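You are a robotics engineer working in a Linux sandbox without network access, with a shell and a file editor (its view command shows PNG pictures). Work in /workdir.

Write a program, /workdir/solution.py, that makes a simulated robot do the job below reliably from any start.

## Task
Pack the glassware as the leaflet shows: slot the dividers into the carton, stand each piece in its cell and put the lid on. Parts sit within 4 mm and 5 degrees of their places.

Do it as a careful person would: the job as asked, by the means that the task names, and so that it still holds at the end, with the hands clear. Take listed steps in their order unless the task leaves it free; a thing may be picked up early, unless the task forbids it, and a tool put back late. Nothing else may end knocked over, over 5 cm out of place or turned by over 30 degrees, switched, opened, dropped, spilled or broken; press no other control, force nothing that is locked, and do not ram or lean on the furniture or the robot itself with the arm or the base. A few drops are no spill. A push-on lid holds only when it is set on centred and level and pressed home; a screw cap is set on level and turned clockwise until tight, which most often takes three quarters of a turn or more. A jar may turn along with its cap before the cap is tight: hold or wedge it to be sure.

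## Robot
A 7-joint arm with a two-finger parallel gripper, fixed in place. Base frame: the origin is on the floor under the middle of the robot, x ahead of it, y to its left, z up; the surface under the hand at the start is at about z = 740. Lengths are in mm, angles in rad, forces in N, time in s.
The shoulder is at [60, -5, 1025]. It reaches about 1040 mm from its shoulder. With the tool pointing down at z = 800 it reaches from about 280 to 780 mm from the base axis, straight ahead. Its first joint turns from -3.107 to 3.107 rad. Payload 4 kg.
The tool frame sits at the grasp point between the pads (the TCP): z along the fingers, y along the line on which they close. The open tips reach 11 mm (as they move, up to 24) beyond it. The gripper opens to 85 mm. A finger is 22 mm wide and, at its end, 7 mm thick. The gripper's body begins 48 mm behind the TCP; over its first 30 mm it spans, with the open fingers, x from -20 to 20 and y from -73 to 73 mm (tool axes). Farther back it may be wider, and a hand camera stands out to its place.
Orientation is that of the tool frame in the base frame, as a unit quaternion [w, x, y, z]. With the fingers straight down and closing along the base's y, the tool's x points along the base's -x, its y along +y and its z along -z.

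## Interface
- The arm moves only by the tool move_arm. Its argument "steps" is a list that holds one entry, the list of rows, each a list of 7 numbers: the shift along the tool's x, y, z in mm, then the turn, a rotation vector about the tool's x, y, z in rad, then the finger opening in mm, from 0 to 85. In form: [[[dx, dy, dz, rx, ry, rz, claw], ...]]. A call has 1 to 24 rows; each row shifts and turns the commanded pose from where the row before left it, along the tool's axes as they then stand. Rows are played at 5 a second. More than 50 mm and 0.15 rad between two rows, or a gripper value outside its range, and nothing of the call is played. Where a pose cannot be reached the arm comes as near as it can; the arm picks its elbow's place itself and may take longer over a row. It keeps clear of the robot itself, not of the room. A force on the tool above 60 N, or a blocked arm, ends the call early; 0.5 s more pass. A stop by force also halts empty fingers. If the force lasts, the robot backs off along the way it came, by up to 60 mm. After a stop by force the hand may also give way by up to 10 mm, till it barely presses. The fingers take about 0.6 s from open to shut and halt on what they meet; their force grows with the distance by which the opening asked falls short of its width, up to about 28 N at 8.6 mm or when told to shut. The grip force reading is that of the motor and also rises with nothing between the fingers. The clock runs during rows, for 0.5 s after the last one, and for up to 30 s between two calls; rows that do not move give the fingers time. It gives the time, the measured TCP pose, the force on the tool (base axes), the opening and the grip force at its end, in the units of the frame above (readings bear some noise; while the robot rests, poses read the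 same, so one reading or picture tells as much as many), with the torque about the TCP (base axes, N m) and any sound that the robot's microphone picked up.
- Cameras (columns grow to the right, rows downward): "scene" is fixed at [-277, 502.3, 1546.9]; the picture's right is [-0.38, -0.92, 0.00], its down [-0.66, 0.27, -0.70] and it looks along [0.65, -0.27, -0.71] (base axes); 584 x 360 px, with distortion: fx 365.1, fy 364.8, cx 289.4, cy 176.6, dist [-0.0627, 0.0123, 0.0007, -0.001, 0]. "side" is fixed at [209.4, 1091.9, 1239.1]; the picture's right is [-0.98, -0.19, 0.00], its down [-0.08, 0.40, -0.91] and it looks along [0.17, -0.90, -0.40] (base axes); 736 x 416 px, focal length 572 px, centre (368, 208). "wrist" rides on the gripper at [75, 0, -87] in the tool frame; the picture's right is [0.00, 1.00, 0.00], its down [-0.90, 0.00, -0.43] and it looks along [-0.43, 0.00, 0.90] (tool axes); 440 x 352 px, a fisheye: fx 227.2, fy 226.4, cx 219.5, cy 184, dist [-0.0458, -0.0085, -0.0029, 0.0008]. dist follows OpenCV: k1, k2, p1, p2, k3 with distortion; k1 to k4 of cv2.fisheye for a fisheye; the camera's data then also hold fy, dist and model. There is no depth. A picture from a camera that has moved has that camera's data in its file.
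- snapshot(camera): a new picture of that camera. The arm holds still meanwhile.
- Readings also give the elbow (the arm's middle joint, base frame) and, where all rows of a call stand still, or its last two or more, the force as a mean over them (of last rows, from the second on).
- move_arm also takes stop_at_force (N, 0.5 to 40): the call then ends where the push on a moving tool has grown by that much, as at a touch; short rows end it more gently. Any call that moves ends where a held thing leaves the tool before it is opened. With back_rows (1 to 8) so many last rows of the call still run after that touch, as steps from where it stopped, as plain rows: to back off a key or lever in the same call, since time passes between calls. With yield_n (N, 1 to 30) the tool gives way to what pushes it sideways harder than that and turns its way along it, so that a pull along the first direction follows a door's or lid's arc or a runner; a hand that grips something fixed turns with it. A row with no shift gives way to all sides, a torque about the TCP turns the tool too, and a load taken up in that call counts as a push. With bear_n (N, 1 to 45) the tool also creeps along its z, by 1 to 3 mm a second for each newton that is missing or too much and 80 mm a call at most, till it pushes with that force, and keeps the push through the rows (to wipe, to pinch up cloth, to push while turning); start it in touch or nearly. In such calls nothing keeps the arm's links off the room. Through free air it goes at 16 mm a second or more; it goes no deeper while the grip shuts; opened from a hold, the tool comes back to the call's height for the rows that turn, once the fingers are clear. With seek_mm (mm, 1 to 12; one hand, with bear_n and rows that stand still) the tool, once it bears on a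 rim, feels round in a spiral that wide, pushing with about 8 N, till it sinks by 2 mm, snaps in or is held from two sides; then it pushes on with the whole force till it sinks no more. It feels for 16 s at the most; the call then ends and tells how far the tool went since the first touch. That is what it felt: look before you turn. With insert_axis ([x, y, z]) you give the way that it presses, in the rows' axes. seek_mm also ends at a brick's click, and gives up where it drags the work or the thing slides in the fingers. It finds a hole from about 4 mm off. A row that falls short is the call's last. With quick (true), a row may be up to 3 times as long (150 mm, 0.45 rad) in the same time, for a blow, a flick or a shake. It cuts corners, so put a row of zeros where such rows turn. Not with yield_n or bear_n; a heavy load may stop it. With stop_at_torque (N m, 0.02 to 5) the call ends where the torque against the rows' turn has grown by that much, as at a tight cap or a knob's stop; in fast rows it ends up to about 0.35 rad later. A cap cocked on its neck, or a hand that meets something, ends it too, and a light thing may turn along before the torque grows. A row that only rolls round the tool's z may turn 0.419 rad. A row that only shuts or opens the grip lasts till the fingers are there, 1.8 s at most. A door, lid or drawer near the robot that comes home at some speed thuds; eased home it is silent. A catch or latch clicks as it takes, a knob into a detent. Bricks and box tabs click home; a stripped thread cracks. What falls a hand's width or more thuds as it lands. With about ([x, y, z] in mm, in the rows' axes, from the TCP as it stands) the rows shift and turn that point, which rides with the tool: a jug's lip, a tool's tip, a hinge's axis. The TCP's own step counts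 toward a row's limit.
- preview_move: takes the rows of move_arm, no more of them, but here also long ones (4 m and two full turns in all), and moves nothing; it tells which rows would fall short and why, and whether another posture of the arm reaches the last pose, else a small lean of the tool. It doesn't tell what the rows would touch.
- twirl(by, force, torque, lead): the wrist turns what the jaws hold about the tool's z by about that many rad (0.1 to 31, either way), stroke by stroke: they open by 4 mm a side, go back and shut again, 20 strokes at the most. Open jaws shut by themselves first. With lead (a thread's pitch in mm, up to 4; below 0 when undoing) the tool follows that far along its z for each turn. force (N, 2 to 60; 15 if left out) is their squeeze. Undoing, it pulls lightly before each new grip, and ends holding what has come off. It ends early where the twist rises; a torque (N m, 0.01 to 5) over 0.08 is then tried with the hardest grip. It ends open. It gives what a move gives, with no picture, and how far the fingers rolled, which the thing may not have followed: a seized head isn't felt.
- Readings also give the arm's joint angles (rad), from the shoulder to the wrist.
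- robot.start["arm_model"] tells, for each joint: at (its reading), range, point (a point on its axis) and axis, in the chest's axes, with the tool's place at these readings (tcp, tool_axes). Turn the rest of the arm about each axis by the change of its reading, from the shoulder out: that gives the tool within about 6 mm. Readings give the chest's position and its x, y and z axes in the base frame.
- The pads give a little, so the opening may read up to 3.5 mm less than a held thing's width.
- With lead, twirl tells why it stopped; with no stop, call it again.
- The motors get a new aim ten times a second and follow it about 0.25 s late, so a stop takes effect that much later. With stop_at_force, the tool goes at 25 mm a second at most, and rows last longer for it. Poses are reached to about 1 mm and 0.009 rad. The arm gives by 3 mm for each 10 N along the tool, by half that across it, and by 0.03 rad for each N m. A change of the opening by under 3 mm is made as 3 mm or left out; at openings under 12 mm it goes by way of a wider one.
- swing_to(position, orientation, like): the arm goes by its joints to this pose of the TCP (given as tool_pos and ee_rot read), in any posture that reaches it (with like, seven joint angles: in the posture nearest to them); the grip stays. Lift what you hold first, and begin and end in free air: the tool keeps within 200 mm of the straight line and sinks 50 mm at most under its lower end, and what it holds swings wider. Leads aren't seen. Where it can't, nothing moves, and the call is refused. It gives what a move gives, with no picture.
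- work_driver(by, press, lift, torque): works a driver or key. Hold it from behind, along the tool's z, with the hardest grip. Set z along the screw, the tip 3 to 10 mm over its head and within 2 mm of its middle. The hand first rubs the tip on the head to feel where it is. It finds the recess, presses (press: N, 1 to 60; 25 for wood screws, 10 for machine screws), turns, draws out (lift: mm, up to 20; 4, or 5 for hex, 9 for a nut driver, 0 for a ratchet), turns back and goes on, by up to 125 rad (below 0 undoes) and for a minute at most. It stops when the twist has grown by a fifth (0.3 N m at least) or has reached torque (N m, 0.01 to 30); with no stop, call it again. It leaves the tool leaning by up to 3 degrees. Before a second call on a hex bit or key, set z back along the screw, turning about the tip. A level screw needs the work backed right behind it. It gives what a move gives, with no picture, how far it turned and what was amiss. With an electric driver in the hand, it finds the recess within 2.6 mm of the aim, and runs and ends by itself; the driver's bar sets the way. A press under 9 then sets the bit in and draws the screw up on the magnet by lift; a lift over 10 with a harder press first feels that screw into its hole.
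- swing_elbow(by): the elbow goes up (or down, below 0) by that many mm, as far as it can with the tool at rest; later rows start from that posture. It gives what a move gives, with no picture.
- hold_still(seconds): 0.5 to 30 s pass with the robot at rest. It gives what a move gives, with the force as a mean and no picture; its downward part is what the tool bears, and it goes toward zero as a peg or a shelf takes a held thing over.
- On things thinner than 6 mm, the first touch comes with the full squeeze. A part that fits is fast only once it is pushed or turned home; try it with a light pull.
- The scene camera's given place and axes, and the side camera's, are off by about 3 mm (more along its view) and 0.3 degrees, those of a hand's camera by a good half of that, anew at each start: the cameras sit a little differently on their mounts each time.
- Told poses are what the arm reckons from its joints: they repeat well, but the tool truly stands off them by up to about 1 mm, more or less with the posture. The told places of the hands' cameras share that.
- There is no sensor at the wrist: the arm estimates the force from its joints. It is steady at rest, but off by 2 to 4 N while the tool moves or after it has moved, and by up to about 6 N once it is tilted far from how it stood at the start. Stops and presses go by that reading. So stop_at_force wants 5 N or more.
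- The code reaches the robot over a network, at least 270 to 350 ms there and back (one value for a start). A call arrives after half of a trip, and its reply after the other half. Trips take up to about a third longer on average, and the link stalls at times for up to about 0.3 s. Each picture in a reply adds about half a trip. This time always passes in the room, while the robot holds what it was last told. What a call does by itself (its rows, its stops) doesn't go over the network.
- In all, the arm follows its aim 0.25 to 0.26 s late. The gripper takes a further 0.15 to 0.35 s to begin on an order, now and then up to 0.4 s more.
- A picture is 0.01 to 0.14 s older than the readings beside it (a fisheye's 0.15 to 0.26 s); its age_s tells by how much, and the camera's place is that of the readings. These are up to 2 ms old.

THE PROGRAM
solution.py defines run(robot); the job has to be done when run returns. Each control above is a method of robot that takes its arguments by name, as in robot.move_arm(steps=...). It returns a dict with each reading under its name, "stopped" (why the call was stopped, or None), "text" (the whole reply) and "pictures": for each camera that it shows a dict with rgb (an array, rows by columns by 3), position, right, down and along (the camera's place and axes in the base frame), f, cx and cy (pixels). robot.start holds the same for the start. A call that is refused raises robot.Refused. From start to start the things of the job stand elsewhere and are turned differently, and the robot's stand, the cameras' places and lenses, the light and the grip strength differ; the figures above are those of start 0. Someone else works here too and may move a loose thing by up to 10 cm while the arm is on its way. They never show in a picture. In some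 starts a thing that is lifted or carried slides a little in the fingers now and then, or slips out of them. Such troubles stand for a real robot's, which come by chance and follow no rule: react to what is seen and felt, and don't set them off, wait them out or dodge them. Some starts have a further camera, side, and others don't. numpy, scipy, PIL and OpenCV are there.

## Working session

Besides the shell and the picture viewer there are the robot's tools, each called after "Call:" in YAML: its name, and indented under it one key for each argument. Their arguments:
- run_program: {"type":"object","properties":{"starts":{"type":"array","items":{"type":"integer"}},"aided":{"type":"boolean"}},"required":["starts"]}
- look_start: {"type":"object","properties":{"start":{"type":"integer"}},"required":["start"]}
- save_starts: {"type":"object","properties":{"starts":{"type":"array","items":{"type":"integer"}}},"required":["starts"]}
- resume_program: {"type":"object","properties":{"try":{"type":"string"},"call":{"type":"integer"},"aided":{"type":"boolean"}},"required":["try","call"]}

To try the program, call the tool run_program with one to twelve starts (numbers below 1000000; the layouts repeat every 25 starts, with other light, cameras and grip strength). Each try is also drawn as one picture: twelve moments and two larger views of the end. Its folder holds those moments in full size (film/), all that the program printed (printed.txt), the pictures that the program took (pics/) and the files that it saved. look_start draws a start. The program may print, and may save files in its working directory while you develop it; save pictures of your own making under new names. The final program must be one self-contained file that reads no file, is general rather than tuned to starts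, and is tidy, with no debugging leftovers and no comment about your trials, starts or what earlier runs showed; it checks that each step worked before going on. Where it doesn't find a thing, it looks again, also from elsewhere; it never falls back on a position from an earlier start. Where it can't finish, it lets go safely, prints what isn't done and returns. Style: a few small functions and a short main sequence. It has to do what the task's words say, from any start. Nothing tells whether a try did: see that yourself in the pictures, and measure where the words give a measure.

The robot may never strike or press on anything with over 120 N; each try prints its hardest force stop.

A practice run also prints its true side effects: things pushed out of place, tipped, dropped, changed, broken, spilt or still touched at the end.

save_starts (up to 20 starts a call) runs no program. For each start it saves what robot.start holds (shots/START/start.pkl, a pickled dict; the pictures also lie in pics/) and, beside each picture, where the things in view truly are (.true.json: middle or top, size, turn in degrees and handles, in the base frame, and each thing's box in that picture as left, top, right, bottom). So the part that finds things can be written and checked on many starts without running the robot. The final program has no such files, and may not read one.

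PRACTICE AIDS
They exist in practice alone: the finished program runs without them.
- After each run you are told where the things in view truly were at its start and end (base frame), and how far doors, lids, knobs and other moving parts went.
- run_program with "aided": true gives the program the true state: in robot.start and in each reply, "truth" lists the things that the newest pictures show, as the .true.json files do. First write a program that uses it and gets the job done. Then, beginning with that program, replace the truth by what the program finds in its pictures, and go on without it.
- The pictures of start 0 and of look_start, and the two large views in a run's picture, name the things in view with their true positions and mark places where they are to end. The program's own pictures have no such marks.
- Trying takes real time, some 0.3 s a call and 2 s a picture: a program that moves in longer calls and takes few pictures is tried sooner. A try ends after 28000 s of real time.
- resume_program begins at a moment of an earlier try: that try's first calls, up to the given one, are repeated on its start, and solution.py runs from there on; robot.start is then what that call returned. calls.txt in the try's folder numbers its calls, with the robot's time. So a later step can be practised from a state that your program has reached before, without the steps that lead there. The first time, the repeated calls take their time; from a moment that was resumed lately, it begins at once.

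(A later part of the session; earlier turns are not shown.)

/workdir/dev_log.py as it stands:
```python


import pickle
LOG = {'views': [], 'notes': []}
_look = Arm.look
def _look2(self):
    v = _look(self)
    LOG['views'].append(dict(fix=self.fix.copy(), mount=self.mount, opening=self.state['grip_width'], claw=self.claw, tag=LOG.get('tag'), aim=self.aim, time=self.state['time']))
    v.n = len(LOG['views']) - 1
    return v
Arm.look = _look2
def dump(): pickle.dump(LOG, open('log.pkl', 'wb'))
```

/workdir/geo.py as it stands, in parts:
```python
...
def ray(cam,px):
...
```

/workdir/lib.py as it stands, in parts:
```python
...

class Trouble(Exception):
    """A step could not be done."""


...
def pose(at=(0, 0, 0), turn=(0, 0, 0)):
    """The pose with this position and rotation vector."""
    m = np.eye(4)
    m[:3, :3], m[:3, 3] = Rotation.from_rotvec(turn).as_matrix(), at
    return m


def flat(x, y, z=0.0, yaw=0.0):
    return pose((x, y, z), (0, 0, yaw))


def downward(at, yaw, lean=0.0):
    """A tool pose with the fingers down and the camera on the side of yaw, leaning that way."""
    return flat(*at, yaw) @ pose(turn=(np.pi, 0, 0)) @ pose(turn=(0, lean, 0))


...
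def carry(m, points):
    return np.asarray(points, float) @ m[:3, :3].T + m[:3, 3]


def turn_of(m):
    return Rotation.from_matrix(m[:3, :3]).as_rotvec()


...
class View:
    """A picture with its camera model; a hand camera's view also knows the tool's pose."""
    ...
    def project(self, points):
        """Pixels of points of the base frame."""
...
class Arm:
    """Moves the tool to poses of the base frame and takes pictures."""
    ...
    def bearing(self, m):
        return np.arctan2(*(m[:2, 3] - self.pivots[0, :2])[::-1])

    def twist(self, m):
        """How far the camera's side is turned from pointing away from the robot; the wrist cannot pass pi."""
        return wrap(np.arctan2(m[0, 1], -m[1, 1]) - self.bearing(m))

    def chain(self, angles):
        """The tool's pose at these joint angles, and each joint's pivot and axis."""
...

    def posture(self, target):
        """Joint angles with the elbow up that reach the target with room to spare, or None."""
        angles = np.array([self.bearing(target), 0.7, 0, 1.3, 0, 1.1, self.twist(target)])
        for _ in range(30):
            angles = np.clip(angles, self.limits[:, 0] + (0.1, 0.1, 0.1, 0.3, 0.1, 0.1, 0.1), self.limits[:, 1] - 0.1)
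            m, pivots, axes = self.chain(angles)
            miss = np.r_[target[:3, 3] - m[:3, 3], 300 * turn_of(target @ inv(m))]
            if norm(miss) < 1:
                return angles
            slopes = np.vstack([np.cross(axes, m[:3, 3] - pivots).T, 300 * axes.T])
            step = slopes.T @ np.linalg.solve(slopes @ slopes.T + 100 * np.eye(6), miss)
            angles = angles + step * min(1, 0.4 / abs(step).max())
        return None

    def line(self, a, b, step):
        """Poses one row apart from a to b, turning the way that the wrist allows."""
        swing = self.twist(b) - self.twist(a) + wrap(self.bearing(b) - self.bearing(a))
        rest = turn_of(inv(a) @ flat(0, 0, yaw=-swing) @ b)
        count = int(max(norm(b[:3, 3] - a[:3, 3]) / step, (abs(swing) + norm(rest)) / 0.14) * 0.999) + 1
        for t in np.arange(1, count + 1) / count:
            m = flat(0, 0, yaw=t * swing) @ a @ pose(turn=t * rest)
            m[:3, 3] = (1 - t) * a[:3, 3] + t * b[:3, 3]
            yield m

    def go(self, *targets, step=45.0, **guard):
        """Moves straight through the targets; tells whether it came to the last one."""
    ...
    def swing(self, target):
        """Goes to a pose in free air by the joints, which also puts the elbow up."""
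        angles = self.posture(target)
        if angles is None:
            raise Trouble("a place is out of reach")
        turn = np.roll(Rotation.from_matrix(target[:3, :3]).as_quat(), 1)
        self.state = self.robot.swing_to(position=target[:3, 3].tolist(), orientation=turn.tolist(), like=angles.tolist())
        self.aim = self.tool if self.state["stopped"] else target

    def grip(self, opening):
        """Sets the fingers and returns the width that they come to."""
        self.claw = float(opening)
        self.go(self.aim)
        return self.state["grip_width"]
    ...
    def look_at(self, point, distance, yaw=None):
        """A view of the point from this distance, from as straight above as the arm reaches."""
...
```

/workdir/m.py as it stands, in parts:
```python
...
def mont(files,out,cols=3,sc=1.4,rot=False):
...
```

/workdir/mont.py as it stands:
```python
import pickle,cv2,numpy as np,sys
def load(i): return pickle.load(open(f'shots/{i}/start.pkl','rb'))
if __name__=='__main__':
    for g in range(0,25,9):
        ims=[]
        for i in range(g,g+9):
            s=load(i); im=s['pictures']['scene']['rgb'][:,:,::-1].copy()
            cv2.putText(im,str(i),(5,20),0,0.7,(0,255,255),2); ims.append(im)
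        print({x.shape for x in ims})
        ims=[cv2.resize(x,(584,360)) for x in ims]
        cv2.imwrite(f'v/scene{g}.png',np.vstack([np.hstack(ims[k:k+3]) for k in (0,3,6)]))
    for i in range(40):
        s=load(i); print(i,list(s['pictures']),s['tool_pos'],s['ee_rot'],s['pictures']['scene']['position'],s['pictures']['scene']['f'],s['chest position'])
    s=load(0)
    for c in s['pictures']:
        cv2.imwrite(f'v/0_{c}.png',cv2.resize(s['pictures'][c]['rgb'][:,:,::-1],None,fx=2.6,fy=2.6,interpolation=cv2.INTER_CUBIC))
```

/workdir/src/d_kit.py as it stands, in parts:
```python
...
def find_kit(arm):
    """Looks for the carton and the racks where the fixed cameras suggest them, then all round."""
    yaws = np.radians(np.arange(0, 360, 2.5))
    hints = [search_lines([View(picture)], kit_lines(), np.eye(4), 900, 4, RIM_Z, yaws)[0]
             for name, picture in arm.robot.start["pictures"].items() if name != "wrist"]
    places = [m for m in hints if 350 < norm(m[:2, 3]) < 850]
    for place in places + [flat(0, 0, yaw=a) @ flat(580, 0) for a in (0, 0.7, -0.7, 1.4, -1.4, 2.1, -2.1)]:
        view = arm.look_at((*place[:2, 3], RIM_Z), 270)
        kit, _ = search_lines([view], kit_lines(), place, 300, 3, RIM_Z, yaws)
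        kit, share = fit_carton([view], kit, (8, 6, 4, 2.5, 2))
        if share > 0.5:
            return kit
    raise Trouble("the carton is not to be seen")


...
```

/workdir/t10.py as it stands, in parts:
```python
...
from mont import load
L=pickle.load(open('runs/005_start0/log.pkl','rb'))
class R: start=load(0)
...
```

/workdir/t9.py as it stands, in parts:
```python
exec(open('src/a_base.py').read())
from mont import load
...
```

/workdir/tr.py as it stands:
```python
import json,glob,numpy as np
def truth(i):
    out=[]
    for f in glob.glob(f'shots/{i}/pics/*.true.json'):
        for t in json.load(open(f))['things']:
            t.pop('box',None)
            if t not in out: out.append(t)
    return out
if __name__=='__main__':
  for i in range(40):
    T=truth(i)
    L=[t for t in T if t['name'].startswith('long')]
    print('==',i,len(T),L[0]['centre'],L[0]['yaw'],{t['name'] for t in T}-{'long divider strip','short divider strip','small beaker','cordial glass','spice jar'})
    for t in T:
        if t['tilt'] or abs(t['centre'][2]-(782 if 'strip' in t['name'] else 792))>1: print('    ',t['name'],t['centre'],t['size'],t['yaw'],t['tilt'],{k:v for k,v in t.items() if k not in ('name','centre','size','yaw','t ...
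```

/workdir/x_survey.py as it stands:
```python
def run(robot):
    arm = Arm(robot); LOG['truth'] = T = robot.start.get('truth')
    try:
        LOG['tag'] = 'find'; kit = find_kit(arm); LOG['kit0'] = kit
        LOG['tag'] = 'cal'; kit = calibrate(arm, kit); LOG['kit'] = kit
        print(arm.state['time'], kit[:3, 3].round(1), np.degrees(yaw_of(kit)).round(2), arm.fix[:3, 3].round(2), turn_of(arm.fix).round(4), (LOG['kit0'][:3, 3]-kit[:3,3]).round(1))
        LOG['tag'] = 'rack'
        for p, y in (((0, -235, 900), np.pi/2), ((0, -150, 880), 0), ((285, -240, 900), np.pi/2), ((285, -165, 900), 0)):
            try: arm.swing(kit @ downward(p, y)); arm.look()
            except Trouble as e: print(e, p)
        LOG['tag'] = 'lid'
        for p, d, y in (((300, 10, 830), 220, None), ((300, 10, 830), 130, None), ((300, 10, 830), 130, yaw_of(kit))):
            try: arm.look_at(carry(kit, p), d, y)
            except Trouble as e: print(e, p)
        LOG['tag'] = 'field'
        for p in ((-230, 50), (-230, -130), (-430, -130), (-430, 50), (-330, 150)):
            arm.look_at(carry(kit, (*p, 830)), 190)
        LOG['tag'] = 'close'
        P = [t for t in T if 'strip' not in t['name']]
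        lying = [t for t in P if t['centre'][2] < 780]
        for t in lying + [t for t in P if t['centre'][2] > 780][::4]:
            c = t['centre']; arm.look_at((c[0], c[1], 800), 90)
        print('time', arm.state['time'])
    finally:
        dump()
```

View /workdir/v/a.png

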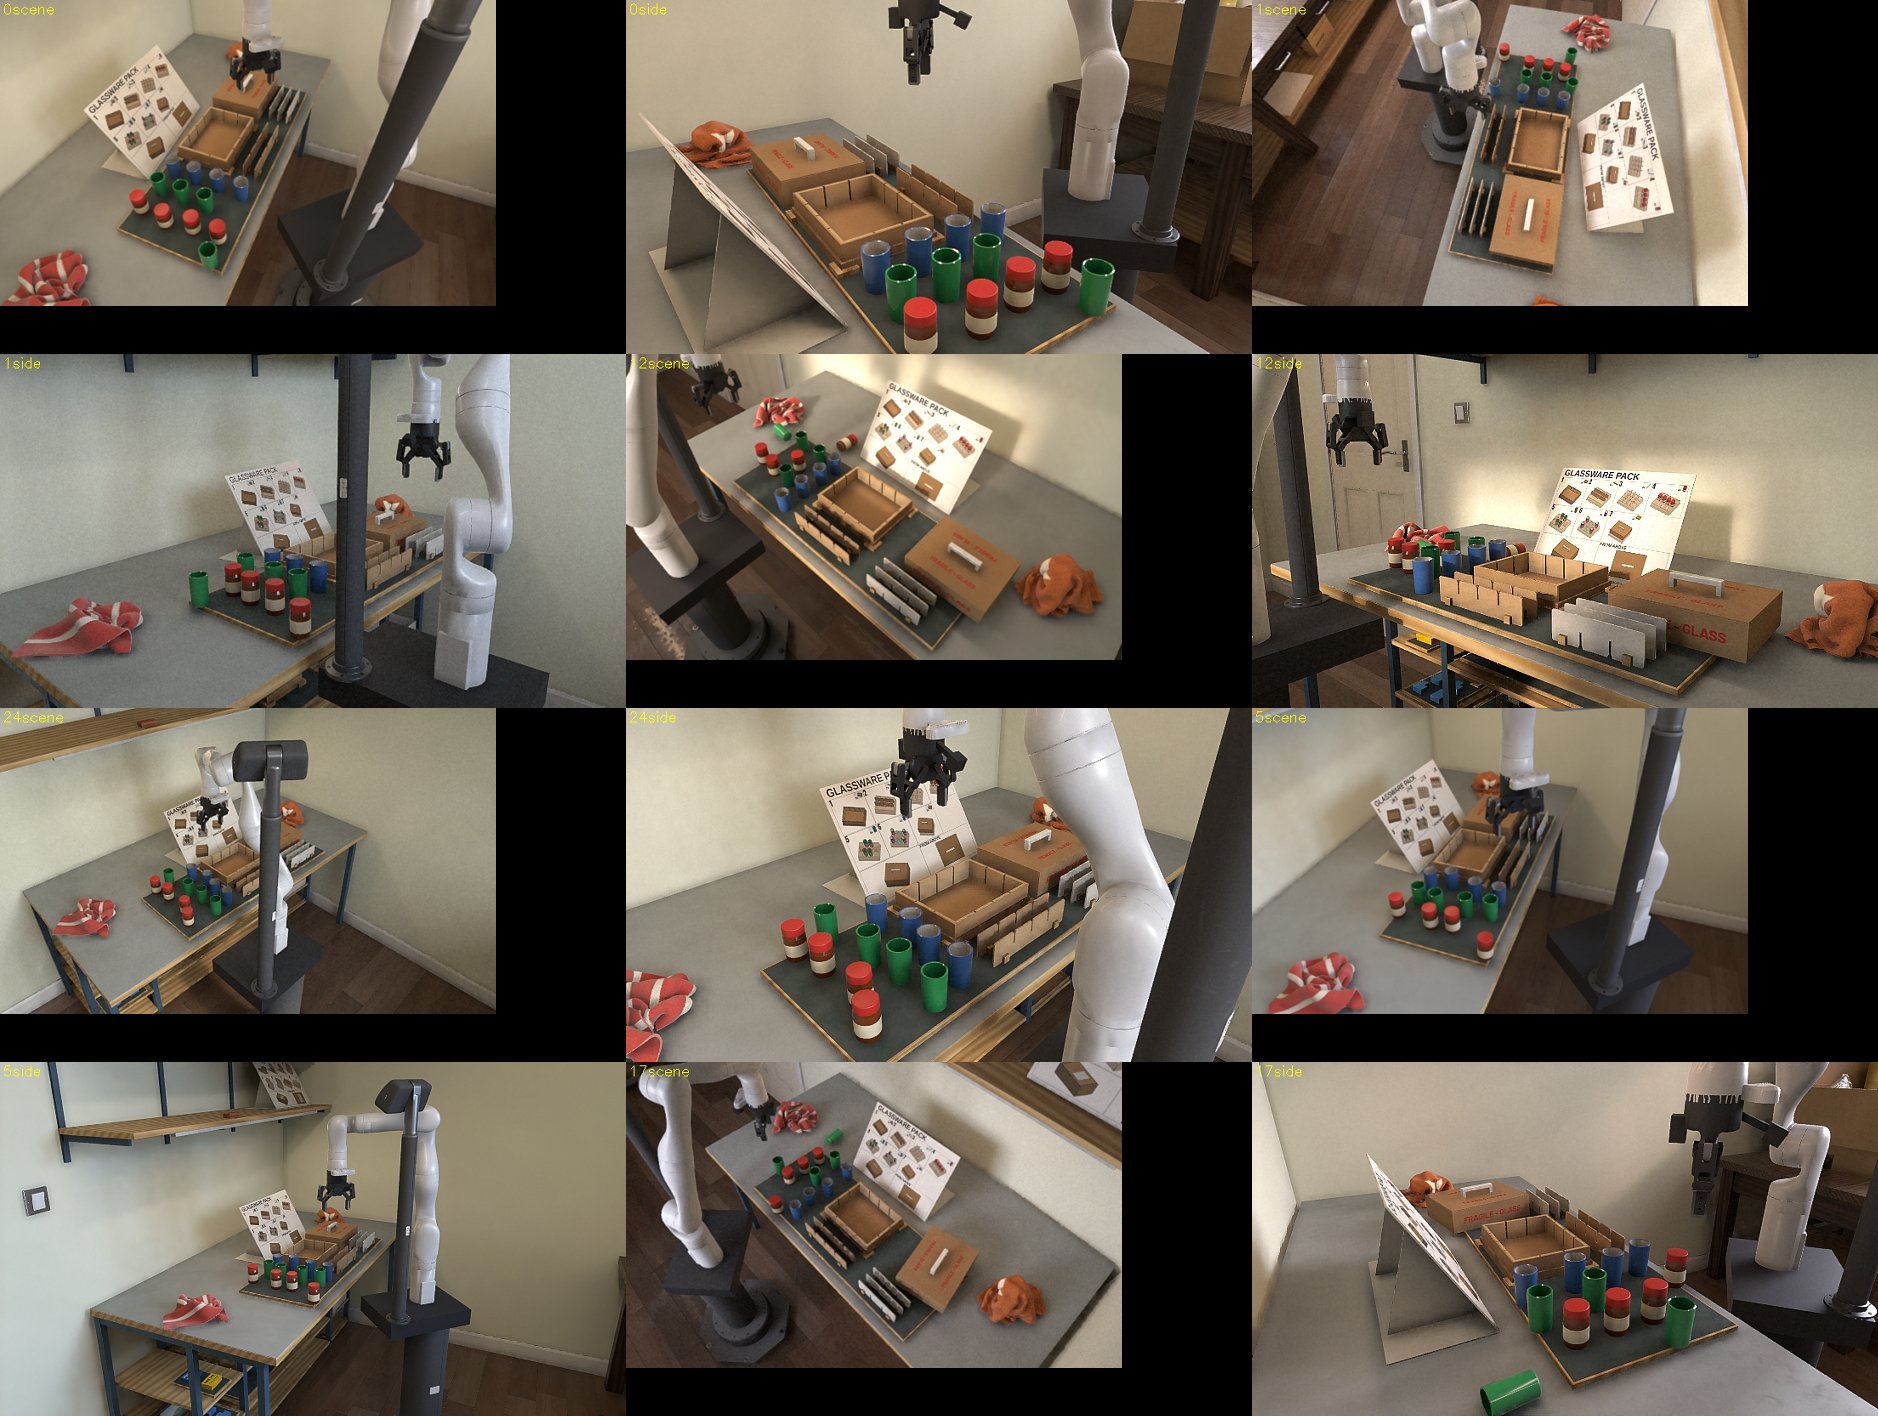

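```bash
cd /workdir && cat > t11.py <<'E'
from geo import ray
from mont import load
import numpy as np
def tri(obs):
    A=0;b=0
    for i,c,px in obs:
        p=load(i)['pictures'][c]; d=ray(p,px); M=np.eye(3)-np.outer(d,d); A=A+M; b=b+M@p['position']
        print('  z740',(p['position']+d*(745-p['position'][2])/d[2]).round())
    return np.linalg.solve(A,b)
print(tri([(0,'side',(620,271)),(1,'side',(409,369)),(12,'side',(56,289))]))
print(tri([(24,'scene',(315,61)),(5,'side',(480,39))]))
from tr import truth
exec(open('lib.py').read())
for i in range(25):
    T=truth(i); t=[t for t in T if t['name'].startswith('long')][0]; K=flat(*t['centre'][:2],0,np.radians(t['yaw']))@flat(0,190)
    P=[t for t in T if 'strip' not in t['name']]
    B=[(round(np.degrees(np.arctan2(t['centre'][1],t['centre'][0]-60))),round(np.hypot(t['centre'][1],t['centre'][0]-60)),int(t['centre'][2])) for t in P]
    print(i,t['yaw'],K[:2,3].round(),sorted(B)[-3:],'min r',min(b[1] for b in B),'max r',max(b[1] for b in B))
E
python3 t11.py
```

```text
  z740 [-52. 175. 745.]
  z740 [-56. 169. 745.]
  z740 [-66. 160. 745.]
[-58.63581686 163.43265466 744.43247834]
  z740 [ 1394. -1429.   745.]
  z740 [16459. -9644.   745.]
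[ -50.43750068  180.74265344 1534.25065073]
0 -45.0 [523. 282.] [(73, 489, 792), (78, 419, 792), (86, 455, 792)] min r 359 max r 611
1 0.0 [370. 520.] [(96, 427, 792), (102, 607, 792), (107, 322, 792)] min r 322 max r 612
2 -45.0 [629. 318.] [(64, 652, 792), (68, 486, 792), (73, 555, 792)] min r 424 max r 738
3 -45.0 [664. 212.] [(55, 496, 792), (63, 385, 792), (70, 534, 762)] min r 385 max r 769
4 -45.0 [558. 247.] [(69, 500, 792), (73, 405, 792), (89, 476, 762)] min r 313 max r 739
5 -45.0 [594. 282.] [(63, 590, 792), (64, 522, 792), (77, 435, 792)] min r 403 max r 649
6 -45.0 [629. 247.] [(60, 566, 792), (65, 388, 792), (76, 551, 762)] min r 375 max r 768
7 -90.0 [ 520. -220.] [(20, 389, 792), (20, 473, 792), (38, 353, 792)] min r 286 max r 662
8 -45.0 [594. 282.] [(66, 735, 792), (67, 414, 792), (69, 527, 792)] min r 361 max r 792
9 -45.0 [523. 282.] [(68, 571, 792), (73, 489, 792), (78, 391, 792)] min r 359 max r 613
10 -45.0 [629. 247.] [(60, 499, 792), (66, 449, 792), (66, 551, 792)] min r 391 max r 664
11 -45.0 [594. 353.] [(68, 579, 792), (79, 510, 792), (84, 612, 762)] min r 476 max r 723
12 0.0 [320. 520.] [(103, 435, 792), (112, 471, 792), (114, 643, 762)] min r 351 max r 643
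13 -45.0 [664. 141.] [(49, 433, 792), (61, 355, 792), (63, 568, 762)] min r 355 max r 615
14 -45.0 [629. 247.] [(58, 577, 792), (60, 499, 792), (69, 425, 792)] min r 371 max r 666
15 -90.0 [ 520. -170.] [(27, 409, 792), (33, 466, 792), (46, 469, 762)] min r 286 max r 544
16 -45.0 [594. 212.] [(61, 451, 792), (67, 517, 792), (82, 474, 762)] min r 330 max r 716
17 -45.0 [629. 176.] [(55, 440, 792), (56, 746, 762), (64, 462, 792)] min r 310 max r 746
18 -90.0 [ 520. -220.] [(18, 384, 792), (33, 283, 792), (37, 512, 762)] min r 247 max r 642
19 -45.0 [558. 247.] [(69, 466, 792), (74, 377, 792), (85, 526, 762)] min r 328 max r 761
20 -45.0 [629. 176.] [(55, 440, 792), (57, 616, 792), (77, 476, 762)] min r 335 max r 735
21 -90.0 [ 520. -370.] [(-4, 368, 792), (-2, 445, 792), (16, 247, 792)] min r 247 max r 553
22 -45.0 [594. 282.] [(65, 515, 792), (73, 413, 792), (80, 588, 762)] min r 361 max r 809
23 -45.0 [664. 212.] [(54, 480, 792), (66, 676, 762), (69, 597, 761)] min r 409 max r 778
24 -90.0 [ 520. -220.] [(15, 503, 792), (20, 389, 792), (29, 345, 792)] min r 279 max r 571
```

```bash
cd /workdir && python3 - <<'E'
s=open('src/c_arm.py').read()
a=s.index("    def posture"); b=s.index("    def line")
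s=s[:a]+'''    def posture(self, target):
        """Joint angles with the elbow up that reach the target with room to spare, or None."""
        low, high = self.limits[:, 0] + 0.1, self.limits[:, 1] - 0.1
        low[3], high[0] = 0.3, MAST_BEARING
        angles = np.array([self.bearing(target), 0.7, 0, 1.3, 0, 1.1, self.twist(target)])
        for _ in range(30):
            angles = np.clip(angles, low, high)
            m, pivots, axes = self.chain(angles)
            miss = np.r_[target[:3, 3] - m[:3, 3], 300 * turn_of(target @ inv(m))]
            if norm(miss) < 1:
                links = np.linspace([pivots[3], pivots[5]], [pivots[5], m[:3, 3]], 8)
                return angles if norm(links[..., :2] - MAST, axis=-1).min() > 95 else None
            slopes = np.vstack([np.cross(axes, m[:3, 3] - pivots).T, 300 * axes.T])
            push = slopes.T @ miss
            slopes[:, ((angles <= low) & (push < 0)) | ((angles >= high) & (push > 0))] = 0
            step = slopes.T @ np.linalg.solve(slopes @ slopes.T + 100 * np.eye(6), miss)
            angles = angles + step * min(1, 0.4 / abs(step).max())
        return None

'''+s[b:]
s=s.replace('''        self.state = self.robot.swing_to(position=target[:3, 3].tolist(), orientation=turn.tolist(), like=angles.tolist())
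        self.aim = self.tool if self.state["stopped"] else target
''','''        try:
            self.state = self.robot.swing_to(position=target[:3, 3].tolist(), orientation=turn.tolist(),
                                             like=angles.tolist())
            self.aim = self.tool if self.state["stopped"] else target
        except self.robot.Refused:
            self.go(target)
''')
open('src/c_arm.py','w').write(s)
s=open('src/a_base.py').read()
s=s.replace('''

class Trouble''','''
# The mast on the robot's stand, and the furthest turn of the first joint toward it.
MAST, MAST_BEARING = (-58.0, 165.0), 1.4


class Trouble''')
open('src/a_base.py','w').write(s)
s=open('src/d_kit.py').read()
s=s.replace("1.4, -1.4, 2.1, -2.1","1.4, -1.4")
open('src/d_kit.py','w').write(s)
s=open('x_survey.py').read()
s=s.replace("            arm.look_at(carry(kit, (*p, 830)), 190)\n","            try: arm.look_at(carry(kit, (*p, 830)), 190)\n            except Trouble as e: print(e, p)\n")
open('x_survey.py','w').write(s)
E
cat > build.sh <<'E'
#!/bin/bash
cd /workdir; cat src/*.py > lib.py
if [ -n "$1" ]; then cat lib.py dev_log.py $1 > solution.py; else cp lib.py solution.py; fi
python3 -m py_compile solution.py
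E
chmod +x build.sh; ./build.sh x_survey.py
cat > dv.py <<'E'
exec(open('/workdir/lib.py').read())
import pickle,glob,json,m,sys,time
from mont import load
from tr import truth
np.set_printoptions(suppress=True,linewidth=200,precision=3)
def getrun(name,fixed=True):
    d=glob.glob(f'/workdir/runs/{name}*')[0] if '_' not in name else '/workdir/runs/'+name
    L=pickle.load(open(d+'/log.pkl','rb')); F=sorted(glob.glob(d+'/pics/*_wrist.png'),key=lambda f:int(f.split('/')[-1].split('_')[0]))[1:]
    F=F[len(F)-len(L['views']):]
    V=[]
    for n,(f,e) in enumerate(zip(F,L['views'])):
        j=json.load(open(f[:-3]+'json')); j=j.get('camera',j) if isinstance(j.get('camera'),dict) else j
        p={k:(np.array(v) if isinstance(v,list) else v) for k,v in j.items()}; p['rgb']=cv2.imread(f)[:,:,::-1].copy()
        v=View(p,L['views'][-1]['fix'] if fixed else e['fix'],e['mount'],e['opening']); v.tag=e['tag']; v.n=n; v.e=e; V.append(v)
    L['start']=int(d.split('start')[-1])
    return L,V
def bgr(v,s=1):
    im=cv2.resize(v.cam['rgb'][:,:,::-1].copy(),None,fx=s,fy=s,interpolation=cv2.INTER_CUBIC); cv2.putText(im,f'{v.n} {v.tag}',(3,16),0,0.5,(0,255,255),1); return im
def dots(im,v,P,s=1,c=(0,255,255)):
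    for p in v.project(np.asarray(P).reshape(-1,3)): cv2.circle(im,tuple(int(round(x*16)) for x in (p+.5)*s-.5),12,c,-1,cv2.LINE_AA,4)
    return im
def fakearm(i):
    class R: start=load(i%25)
    return Arm(R)
if __name__=='__main__':
    L,V=getrun(sys.argv[1]); m.mont([bgr(V[i]) for i in eval(sys.argv[2]) if i<len(V)],'v/a.png',int(sys.argv[3]),float(sys.argv[4]))
E
cat runs/009_start13/pics/005_wrist.json 2>/dev/null || ls runs/009_start13/pics | head; python3 - <<'E'
exec(open('/workdir/dv.py').read().split("if __name__")[0])
a=fakearm(1)
for p in ((-32,309,820),(-60,391,1020),(-200,587,800),(-116,436,820),(-116,436,950)):
    t=downward(p,a.bearing(pose(p))); print(p,a.posture(t))
E
```

```text
000_scene.json
000_scene.png
000_side.json
000_side.png
000_wrist.json
000_wrist.png
003_wrist.json
003_wrist.png
006_wrist.json
006_wrist.png
(-32, 309, 820) [ 1.4    0.515 -0.608  2.209  0.551  0.567 -0.563]
(-60, 391, 1020) [ 1.4    0.332 -0.632  1.615  0.202  1.261 -0.2  ]
(-200, 587, 800) None
(-116, 436, 820) [ 1.4    0.883 -0.941  1.716  0.838  0.998 -0.704]
(-116, 436, 950) [ 1.4    0.645 -0.927  1.549  0.537  1.22  -0.463]
```

Call:
run_program:
  starts: [12,17,20,22,23,18]
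  aided: true

```text
start 12: the program ran to its end; ended at 100 s after 44 calls; force stops 0; side effects: none; picture: runs/010_start12/film.png
truly, at the start (base frame, mm): long divider strip middle [320.0, 330.0, 782.0], turned 0.0 degrees; long divider strip middle [320.0, 370.0, 782.0], turned 0.0 degrees; short divider strip middle [605.0, 320.0, 782.0], turned 0.0 degrees; short divider strip middle [605.0, 355.0, 782.0], turned 0.0 degrees; short divider strip middle [605.0, 390.0, 782.0], turned 0.0 degrees; small beaker middle [125.0, 345.0, 792.0], turned 0.0 degrees; small beaker middle [125.0, 425.0, 792.0], turned 0.0 degrees; small beaker middle [125.0, 505.0, 792.0], turned 0.0 degrees; small beaker middle [125.0, 575.0, 792.0], turned -143.0 degrees; cordial glass middle [-200.0, 588.0, 762.0], turned -96.0 degrees; cordial glass middle [45.0, 425.0, 792.0], turned 0.0 degrees; cordial glass middle [-58.0, 578.0, 792.0], turned -32.0 degrees; cordial glass middle [52.0, 570.0, 792.0], turned -162.0 degrees; spice jar middle [-116.0, 437.0, 792.0], turned -148.0 degrees; spice jar middle [-35.0, 425.0, 792.0], turned 0.0 degrees; spice jar middle [16.0, 499.0, 792.0], turned -75.0 degrees
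truly, at the end (base frame, mm): long divider strip middle [320.0, 330.0, 782.0], turned 0.0 degrees; long divider strip middle [320.0, 370.0, 782.0], turned 0.0 degrees; short divider strip middle [605.0, 320.0, 782.0], turned 0.0 degrees; short divider strip middle [605.0, 355.0, 782.0], turned 0.0 degrees; short divider strip middle [605.0, 390.0, 782.0], turned 0.0 degrees; small beaker middle [125.0, 345.0, 792.0], turned 0.0 degrees; small beaker middle [125.0, 425.0, 792.0], turned 0.0 degrees; small beaker middle [125.0, 505.0, 792.0], turned 0.0 degrees; small beaker middle [125.0, 575.0, 792.0], turned -143.0 degrees; cordial glass middle [-200.0, 588.0, 762.0], turned -96.0 degrees; cordial glass middle [45.0, 425.0, 792.0], turned 0.0 degrees; cordial glass middle [-58.0, 578.0, 792.0], turned -32.0 degrees; cordial glass middle [52.0, 570.0, 792.0], turned -162.0 degrees; spice jar middle [-116.0, 437.0, 792.0], turned -148.0 degrees; spice jar middle [-35.0, 425.0, 792.0], turned 0.0 degrees; spice jar middle [16.0, 499.0, 792.0], turned -75.0 degrees
33.7 [320.  520.3  -1.8] -0.09 [-1.04 -0.34  1.93] [-0.0023  0.0026  0.0023] [-0.1  1.9  1.1]
time 99.5

start 17: the program ran to its end; ended at 102 s after 44 calls; force stops 0; side effects: none; picture: runs/010_start17/film.png
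truly, at the start (base frame, mm): long divider strip middle [495.0, 42.0, 782.0], turned -45.0 degrees; long divider strip middle [523.0, 71.0, 782.0], turned -45.0 degrees; short divider strip middle [689.0, -166.0, 782.0], turned -45.0 degrees; short divider strip middle [714.0, -141.0, 782.0], turned -45.0 degrees; short divider strip middle [739.0, -117.0, 782.0], turned -45.0 degrees; small beaker middle [368.0, 191.0, 792.0], turned -45.0 degrees; small beaker middle [414.0, 255.0, 792.0], turned 58.0 degrees; small beaker middle [481.0, 304.0, 792.0], turned -45.0 degrees; small beaker middle [553.0, 389.0, 792.0], turned -41.0 degrees; cordial glass middle [262.0, 415.0, 792.0], turned 38.0 degrees; cordial glass middle [474.0, 621.0, 762.0], turned -39.0 degrees; cordial glass middle [424.0, 361.0, 792.0], turned -45.0 degrees; cordial glass middle [497.0, 453.0, 792.0], turned -4.0 degrees; spice jar middle [286.0, 212.0, 792.0], turned 123.0 degrees; spice jar middle [311.0, 361.0, 792.0], turned -45.0 degrees; spice jar middle [368.0, 417.0, 792.0], turned -45.0 degrees
truly, at the end (base frame, mm): long divider strip middle [495.0, 42.0, 782.0], turned -45.0 degrees; long divider strip middle [523.0, 71.0, 782.0], turned -45.0 degrees; short divider strip middle [689.0, -166.0, 782.0], turned -45.0 degrees; short divider strip middle [714.0, -141.0, 782.0], turned -45.0 degrees; short divider strip middle [739.0, -117.0, 782.0], turned -45.0 degrees; small beaker middle [368.0, 191.0, 792.0], turned -45.0 degrees; small beaker middle [414.0, 255.0, 792.0], turned 58.0 degrees; small beaker middle [481.0, 304.0, 792.0], turned -45.0 degrees; small beaker middle [553.0, 389.0, 792.0], turned -41.0 degrees; cordial glass middle [262.0, 415.0, 792.0],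 turned 38.0 degrees; cordial glass middle [474.0, 621.0, 762.0], turned -39.0 degrees; cordial glass middle [424.0, 361.0, 792.0], turned -45.0 degrees; cordial glass middle [497.0, 453.0, 792.0], turned -4.0 degrees; spice jar middle [286.0, 212.0, 792.0], turned 123.0 degrees; spice jar middle [311.0, 361.0, 792.0], turned -45.0 degrees; spice jar middle [368.0, 417.0, 792.0], turned -45.0 degrees
36.3 [629.7 175.4  -0.7] -45.22 [-0.27  0.57  1.43] [ 0.002  -0.0039  0.0042] [ 0.7 -0.9  0.8]
time 101.4

start 20: the program ran to its end; ended at 109 s after 46 calls; force stops 0; side effects: none; picture: runs/010_start20/film.png
truly, at the start (base frame, mm): long divider strip middle [495.0, 42.0, 782.0], turned -45.0 degrees; long divider strip middle [523.0, 71.0, 782.0], turned -45.0 degrees; short divider strip middle [689.0, -166.0, 782.0], turned -45.0 degrees; short divider strip middle [714.0, -141.0, 782.0], turned -45.0 degrees; short divider strip middle [739.0, -117.0, 782.0], turned -45.0 degrees; small beaker middle [353.0, 162.0, 792.0], turned 107.0 degrees; small beaker middle [445.0, 246.0, 792.0], turned 104.0 degrees; small beaker middle [495.0, 308.0, 792.0], turned 115.0 degrees; small beaker middle [555.0, 371.0, 792.0], turned -2.0 degrees; cordial glass middle [167.0, 464.0, 762.0], turned -134.0 degrees; cordial glass middle [368.0, 304.0, 792.0], turned -45.0 degrees; cordial glass middle [420.0, 375.0, 792.0], turned -67.0 degrees; cordial glass middle [595.0, 504.0, 762.0], turned -60.0 degrees; spice jar middle [392.0, 519.0, 792.0], turned -150.0 degrees; spice jar middle [311.0, 361.0, 792.0], turned -45.0 degrees; spice jar middle [368.0, 417.0, 792.0], turned -45.0 degrees
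truly, at the end (base frame, mm): long divider strip middle [495.0, 42.0, 782.0], turned -45.0 degrees; long divider strip middle [523.0, 71.0, 782.0], turned -45.0 degrees; short divider strip middle [689.0, -166.0, 782.0], turned -45.0 degrees; short divider strip middle [714.0, -141.0, 782.0], turned -45.0 degrees; short divider strip middle [739.0, -117.0, 782.0], turned -45.0 degrees; small beaker middle [353.0, 162.0, 792.0], turned 107.0 degrees; small beaker middle [445.0, 246.0, 792.0], turned 104.0 degrees; small beaker middle [495.0, 308.0, 792.0], turned 115.0 degrees; small beaker middle [555.0, 371.0, 792.0], turned -2.0 degrees; cordial glass middle [167.0, 464.0, 762.0], turned -134.0 degrees; cordial glass middle [368.0, 304.0, 792.0], turned -45.0 degrees; cordial glass middle [420.0, 375.0, 792.0], turned -67.0 degrees; cordial glass middle [595.0, 504.0, 762.0], turned -60.0 degrees; spice jar middle [392.0, 519.0, 792.0], turned -150.0 degrees; spice jar middle [311.0, 361.0, 792.0], turned -45.0 degrees; spice jar middle [368.0, 417.0, 792.0], turned -45.0 degrees
37.9 [628.7 175.1  -1. ] -45.1 [ 0.68  0.1  -0.79] [-0.0016 -0.0005  0.0041] [ 0.3  1.3 -1.1]
time 108.0

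start 22: the program ran to its end; ended at 112 s after 46 calls; force stops 0; side effects: none; picture: runs/010_start22/film.png
truly, at the start (base frame, mm): long divider strip middle [460.0, 148.0, 782.0], turned -45.0 degrees; long divider strip middle [488.0, 177.0, 782.0], turned -45.0 degrees; short divider strip middle [654.0, -60.0, 782.0], turned -45.0 degrees; short divider strip middle [679.0, -35.0, 782.0], turned -45.0 degrees; short divider strip middle [704.0, -11.0, 782.0], turned -45.0 degrees; small beaker middle [311.0, 260.0, 792.0], turned -160.0 degrees; small beaker middle [403.0, 325.0, 792.0], turned 53.0 degrees; small beaker middle [458.0, 395.0, 792.0], turned 65.0 degrees; small beaker middle [502.0, 467.0, 792.0], turned -45.0 degrees; cordial glass middle [179.0, 395.0, 792.0], turned -168.0 degrees; cordial glass middle [332.0, 410.0, 792.0], turned -45.0 degrees; cordial glass middle [424.0, 494.0, 792.0], turned 38.0 degrees; cordial glass middle [475.0, 695.0, 761.0], turned 126.0 degrees; spice jar middle [165.0, 579.0, 762.0], turned -137.0 degrees; spice jar middle [276.0, 467.0, 792.0], turned -45.0 degrees; spice jar middle [332.0, 523.0, 792.0], turned -45.0 degrees
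truly, at the end (base frame, mm): long divider strip middle [460.0, 148.0, 782.0], turned -45.0 degrees; long divider strip middle [488.0, 177.0, 782.0], turned -45.0 degrees; short divider strip middle [654.0, -60.0, 782.0], turned -45.0 degrees; short divider strip middle [679.0, -35.0, 782.0], turned -45.0 degrees; short divider strip middle [704.0, -11.0, 782.0], turned -45.0 degrees; small beaker middle [311.0, 260.0, 792.0], turned -160.0 degrees; small beaker middle [403.0, 325.0, 792.0], turned 53.0 degrees; small beaker middle [458.0, 395.0, 792.0], turned 65.0 degrees; small beaker middle [502.0, 467.0, 792.0], turned -45.0 degrees; cordial glass middle [179.0, 395.0, 792.0], turned -168.0 degrees; cordial glass middle [332.0, 410.0, 792.0], turned -45.0 degrees; cordial glass middle [424.0, 494.0, 792.0], turned 38.0 degrees; cordial glass middle [475.0, 695.0, 761.0], turned 126.0 degrees; spice jar middle [165.0, 579.0, 762.0], turned -137.0 degrees; spice jar middle [276.0, 467.0, 792.0], turned -45.0 degrees; spice jar middle [332.0, 523.0, 792.0], turned -45.0 degrees
37.9 [594.7 279.9  -1.1] -45.25 [ 0.78  0.8  -1.34] [-0.0017 -0.0027 -0.0015] [ 0.9  0.3 -1.9]
time 111.0

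start 23: the program ran to its end; ended at 108 s after 46 calls; force stops 0; side effects: none; picture: runs/010_start23/film.png
truly, at the start (base frame, mm): long divider strip middle [530.0, 78.0, 782.0], turned -45.0 degrees; long divider strip middle [559.0, 106.0, 782.0], turned -45.0 degrees; short divider strip middle [725.0, -131.0, 782.0], turned -45.0 degrees; short divider strip middle [750.0, -106.0, 782.0], turned -45.0 degrees; short divider strip middle [774.0, -81.0, 782.0], turned -45.0 degrees; small beaker middle [419.0, 197.0, 792.0], turned 13.0 degrees; small beaker middle [460.0, 283.0, 792.0], turned -45.0 degrees; small beaker middle [516.0, 339.0, 792.0], turned -45.0 degrees; small beaker middle [573.0, 396.0, 792.0], turned -45.0 degrees; cordial glass middle [276.0, 557.0, 761.0], turned -144.0 degrees; cordial glass middle [344.0, 387.0, 792.0], turned -10.0 degrees; cordial glass middle [442.0, 391.0, 792.0], turned -40.0 degrees; cordial glass middle [591.0, 568.0, 762.0], turned 135.0 degrees; spice jar middle [340.0, 615.0, 762.0], turned 46.0 degrees; spice jar middle [506.0, 443.0, 792.0], turned -152.0 degrees; spice jar middle [403.0, 453.0, 792.0], turned -45.0 degrees
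truly, at the end (base frame, mm): long divider strip middle [530.0, 78.0, 782.0], turned -45.0 degrees; long divider strip middle [559.0, 106.0, 782.0], turned -45.0 degrees; short divider strip middle [725.0, -131.0, 782.0], turned -45.0 degrees; short divider strip middle [750.0, -106.0, 782.0], turned -45.0 degrees; short divider strip middle [774.0, -81.0, 782.0], turned -45.0 degrees; small beaker middle [419.0, 197.0, 792.0], turned 13.0 degrees; small beaker middle [460.0, 283.0, 792.0], turned -45.0 degrees; small beaker middle [516.0, 339.0, 792.0], turned -45.0 degrees; small beaker middle [573.0, 396.0, 792.0], turned -45.0 degrees; cordial glass middle [276.0, 557.0, 761.0], turned -144.0 degrees; cordial glass middle [344.0, 387.0, 792.0], turned -10.0 degrees; cordial glass middle [442.0, 391.0, 792.0], turned -40.0 degrees; cordial glass middle [591.0, 568.0, 762.0], turned 135.0 degrees; spice jar middle [340.0, 615.0, 762.0], turned 46.0 degrees; spice jar middle [506.0, 443.0, 792.0], turned -152.0 degrees; spice jar middle [403.0, 453.0, 792.0], turned -45.0 degrees
37.9 [665.4 211.2  -0.7] -44.98 [ 0.09  0.95 -3.03] [-0.0023  0.0009 -0.0002] [ 0.9  1.  -3.3]
time 107.6

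start 18: the program ran to its end; ended at 110 s after 46 calls; force stops 0; side effects: none; picture: runs/010_start18/film.png
truly, at the start (base frame, mm): long divider strip middle [330.0, -220.0, 782.0], turned -90.0 degrees; long divider strip middle [370.0, -220.0, 782.0], turned -90.0 degrees; short divider strip middle [320.0, -505.0, 782.0], turned -90.0 degrees; short divider strip middle [355.0, -505.0, 782.0], turned -90.0 degrees; short divider strip middle [390.0, -505.0, 782.0], turned -90.0 degrees; small beaker middle [301.0, -54.0, 792.0], turned 42.0 degrees; small beaker middle [420.0, -43.0, 792.0], turned -101.0 degrees; small beaker middle [505.0, -25.0, 792.0], turned -90.0 degrees; small beaker middle [585.0, -25.0, 792.0], turned -90.0 degrees; cordial glass middle [468.0, 310.0, 762.0], turned 82.0 degrees; cordial glass middle [425.0, 55.0, 792.0], turned -90.0 degrees; cordial glass middle [515.0, 54.0, 792.0], turned 125.0 degrees; cordial glass middle [700.0, 51.0, 762.0], turned 88.0 degrees; spice jar middle [298.0, 154.0, 792.0], turned 144.0 degrees; spice jar middle [426.0, 117.0, 792.0], turned -87.0 degrees; spice jar middle [505.0, 135.0, 792.0], turned -90.0 degrees
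truly, at the end (base frame, mm): long divider strip middle [330.0, -220.0, 782.0], turned -90.0 degrees; long divider strip middle [370.0, -220.0, 782.0], turned -90.0 degrees; short divider strip middle [320.0, -505.0, 782.0], turned -90.0 degrees; short divider strip middle [355.0, -505.0, 782.0], turned -90.0 degrees; short divider strip middle [390.0, -505.0, 782.0], turned -90.0 degrees; small beaker middle [301.0, -54.0, 792.0], turned 42.0 degrees; small beaker middle [420.0, -43.0, 792.0], turned -101.0 degrees; small beaker middle [505.0, -25.0, 792.0], turned -90.0 degrees; small beaker middle [585.0, -25.0, 792.0], turned -90.0 degrees; cordial glass middle [468.0, 310.0, 762.0], turned 82.0 degrees; cordial glass middle [425.0, 55.0, 792.0], turned -90.0 degrees; cordial glass middle [515.0, 54.0, 792.0], turned 125.0 degrees; cordial glass middle [700.0, 51.0, 762.0], turned 88.0 degrees; spice jar middle [298.0, 154.0, 792.0], turned 144.0 degrees; spice jar middle [426.0, 117.0, 792.0], turned -87.0 degrees; spice jar middle [505.0, 135.0, 792.0], turned -90.0 degrees
38.5 [ 5.189e+02 -2.179e+02 -3.000e-01] -89.79 [-0.28 -0.96  1.53] [ 0.001   0.0002 -0.0008] [-0.3 -0.3  1.3]
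time 109.4
```

```bash
cd /workdir && cat > t12.py <<'E'
exec(open('/workdir/dv.py').read().split("if __name__")[0])
ims=[]
for r in ('009_start13','010_start17','010_start20','010_start12'):
    L,V=getrun(r)
    ims+=[bgr(v) for v in V if v.tag=='lid']+[bgr([v for v in V if v.tag=='rack'][2])]
m.mont(ims,'v/a.png',4,1)
ims=[]
for r in ('010_start22','010_start23','010_start18','010_start12'):
    L,V=getrun(r)
    ims+=[bgr(v) for v in V if v.tag=='field'][1::3]+[bgr(v) for v in V if v.tag=='close'][:2]
m.mont(ims,'v/b.png',4,1)
E
python3 t12.py
```

```text
(no output)
```

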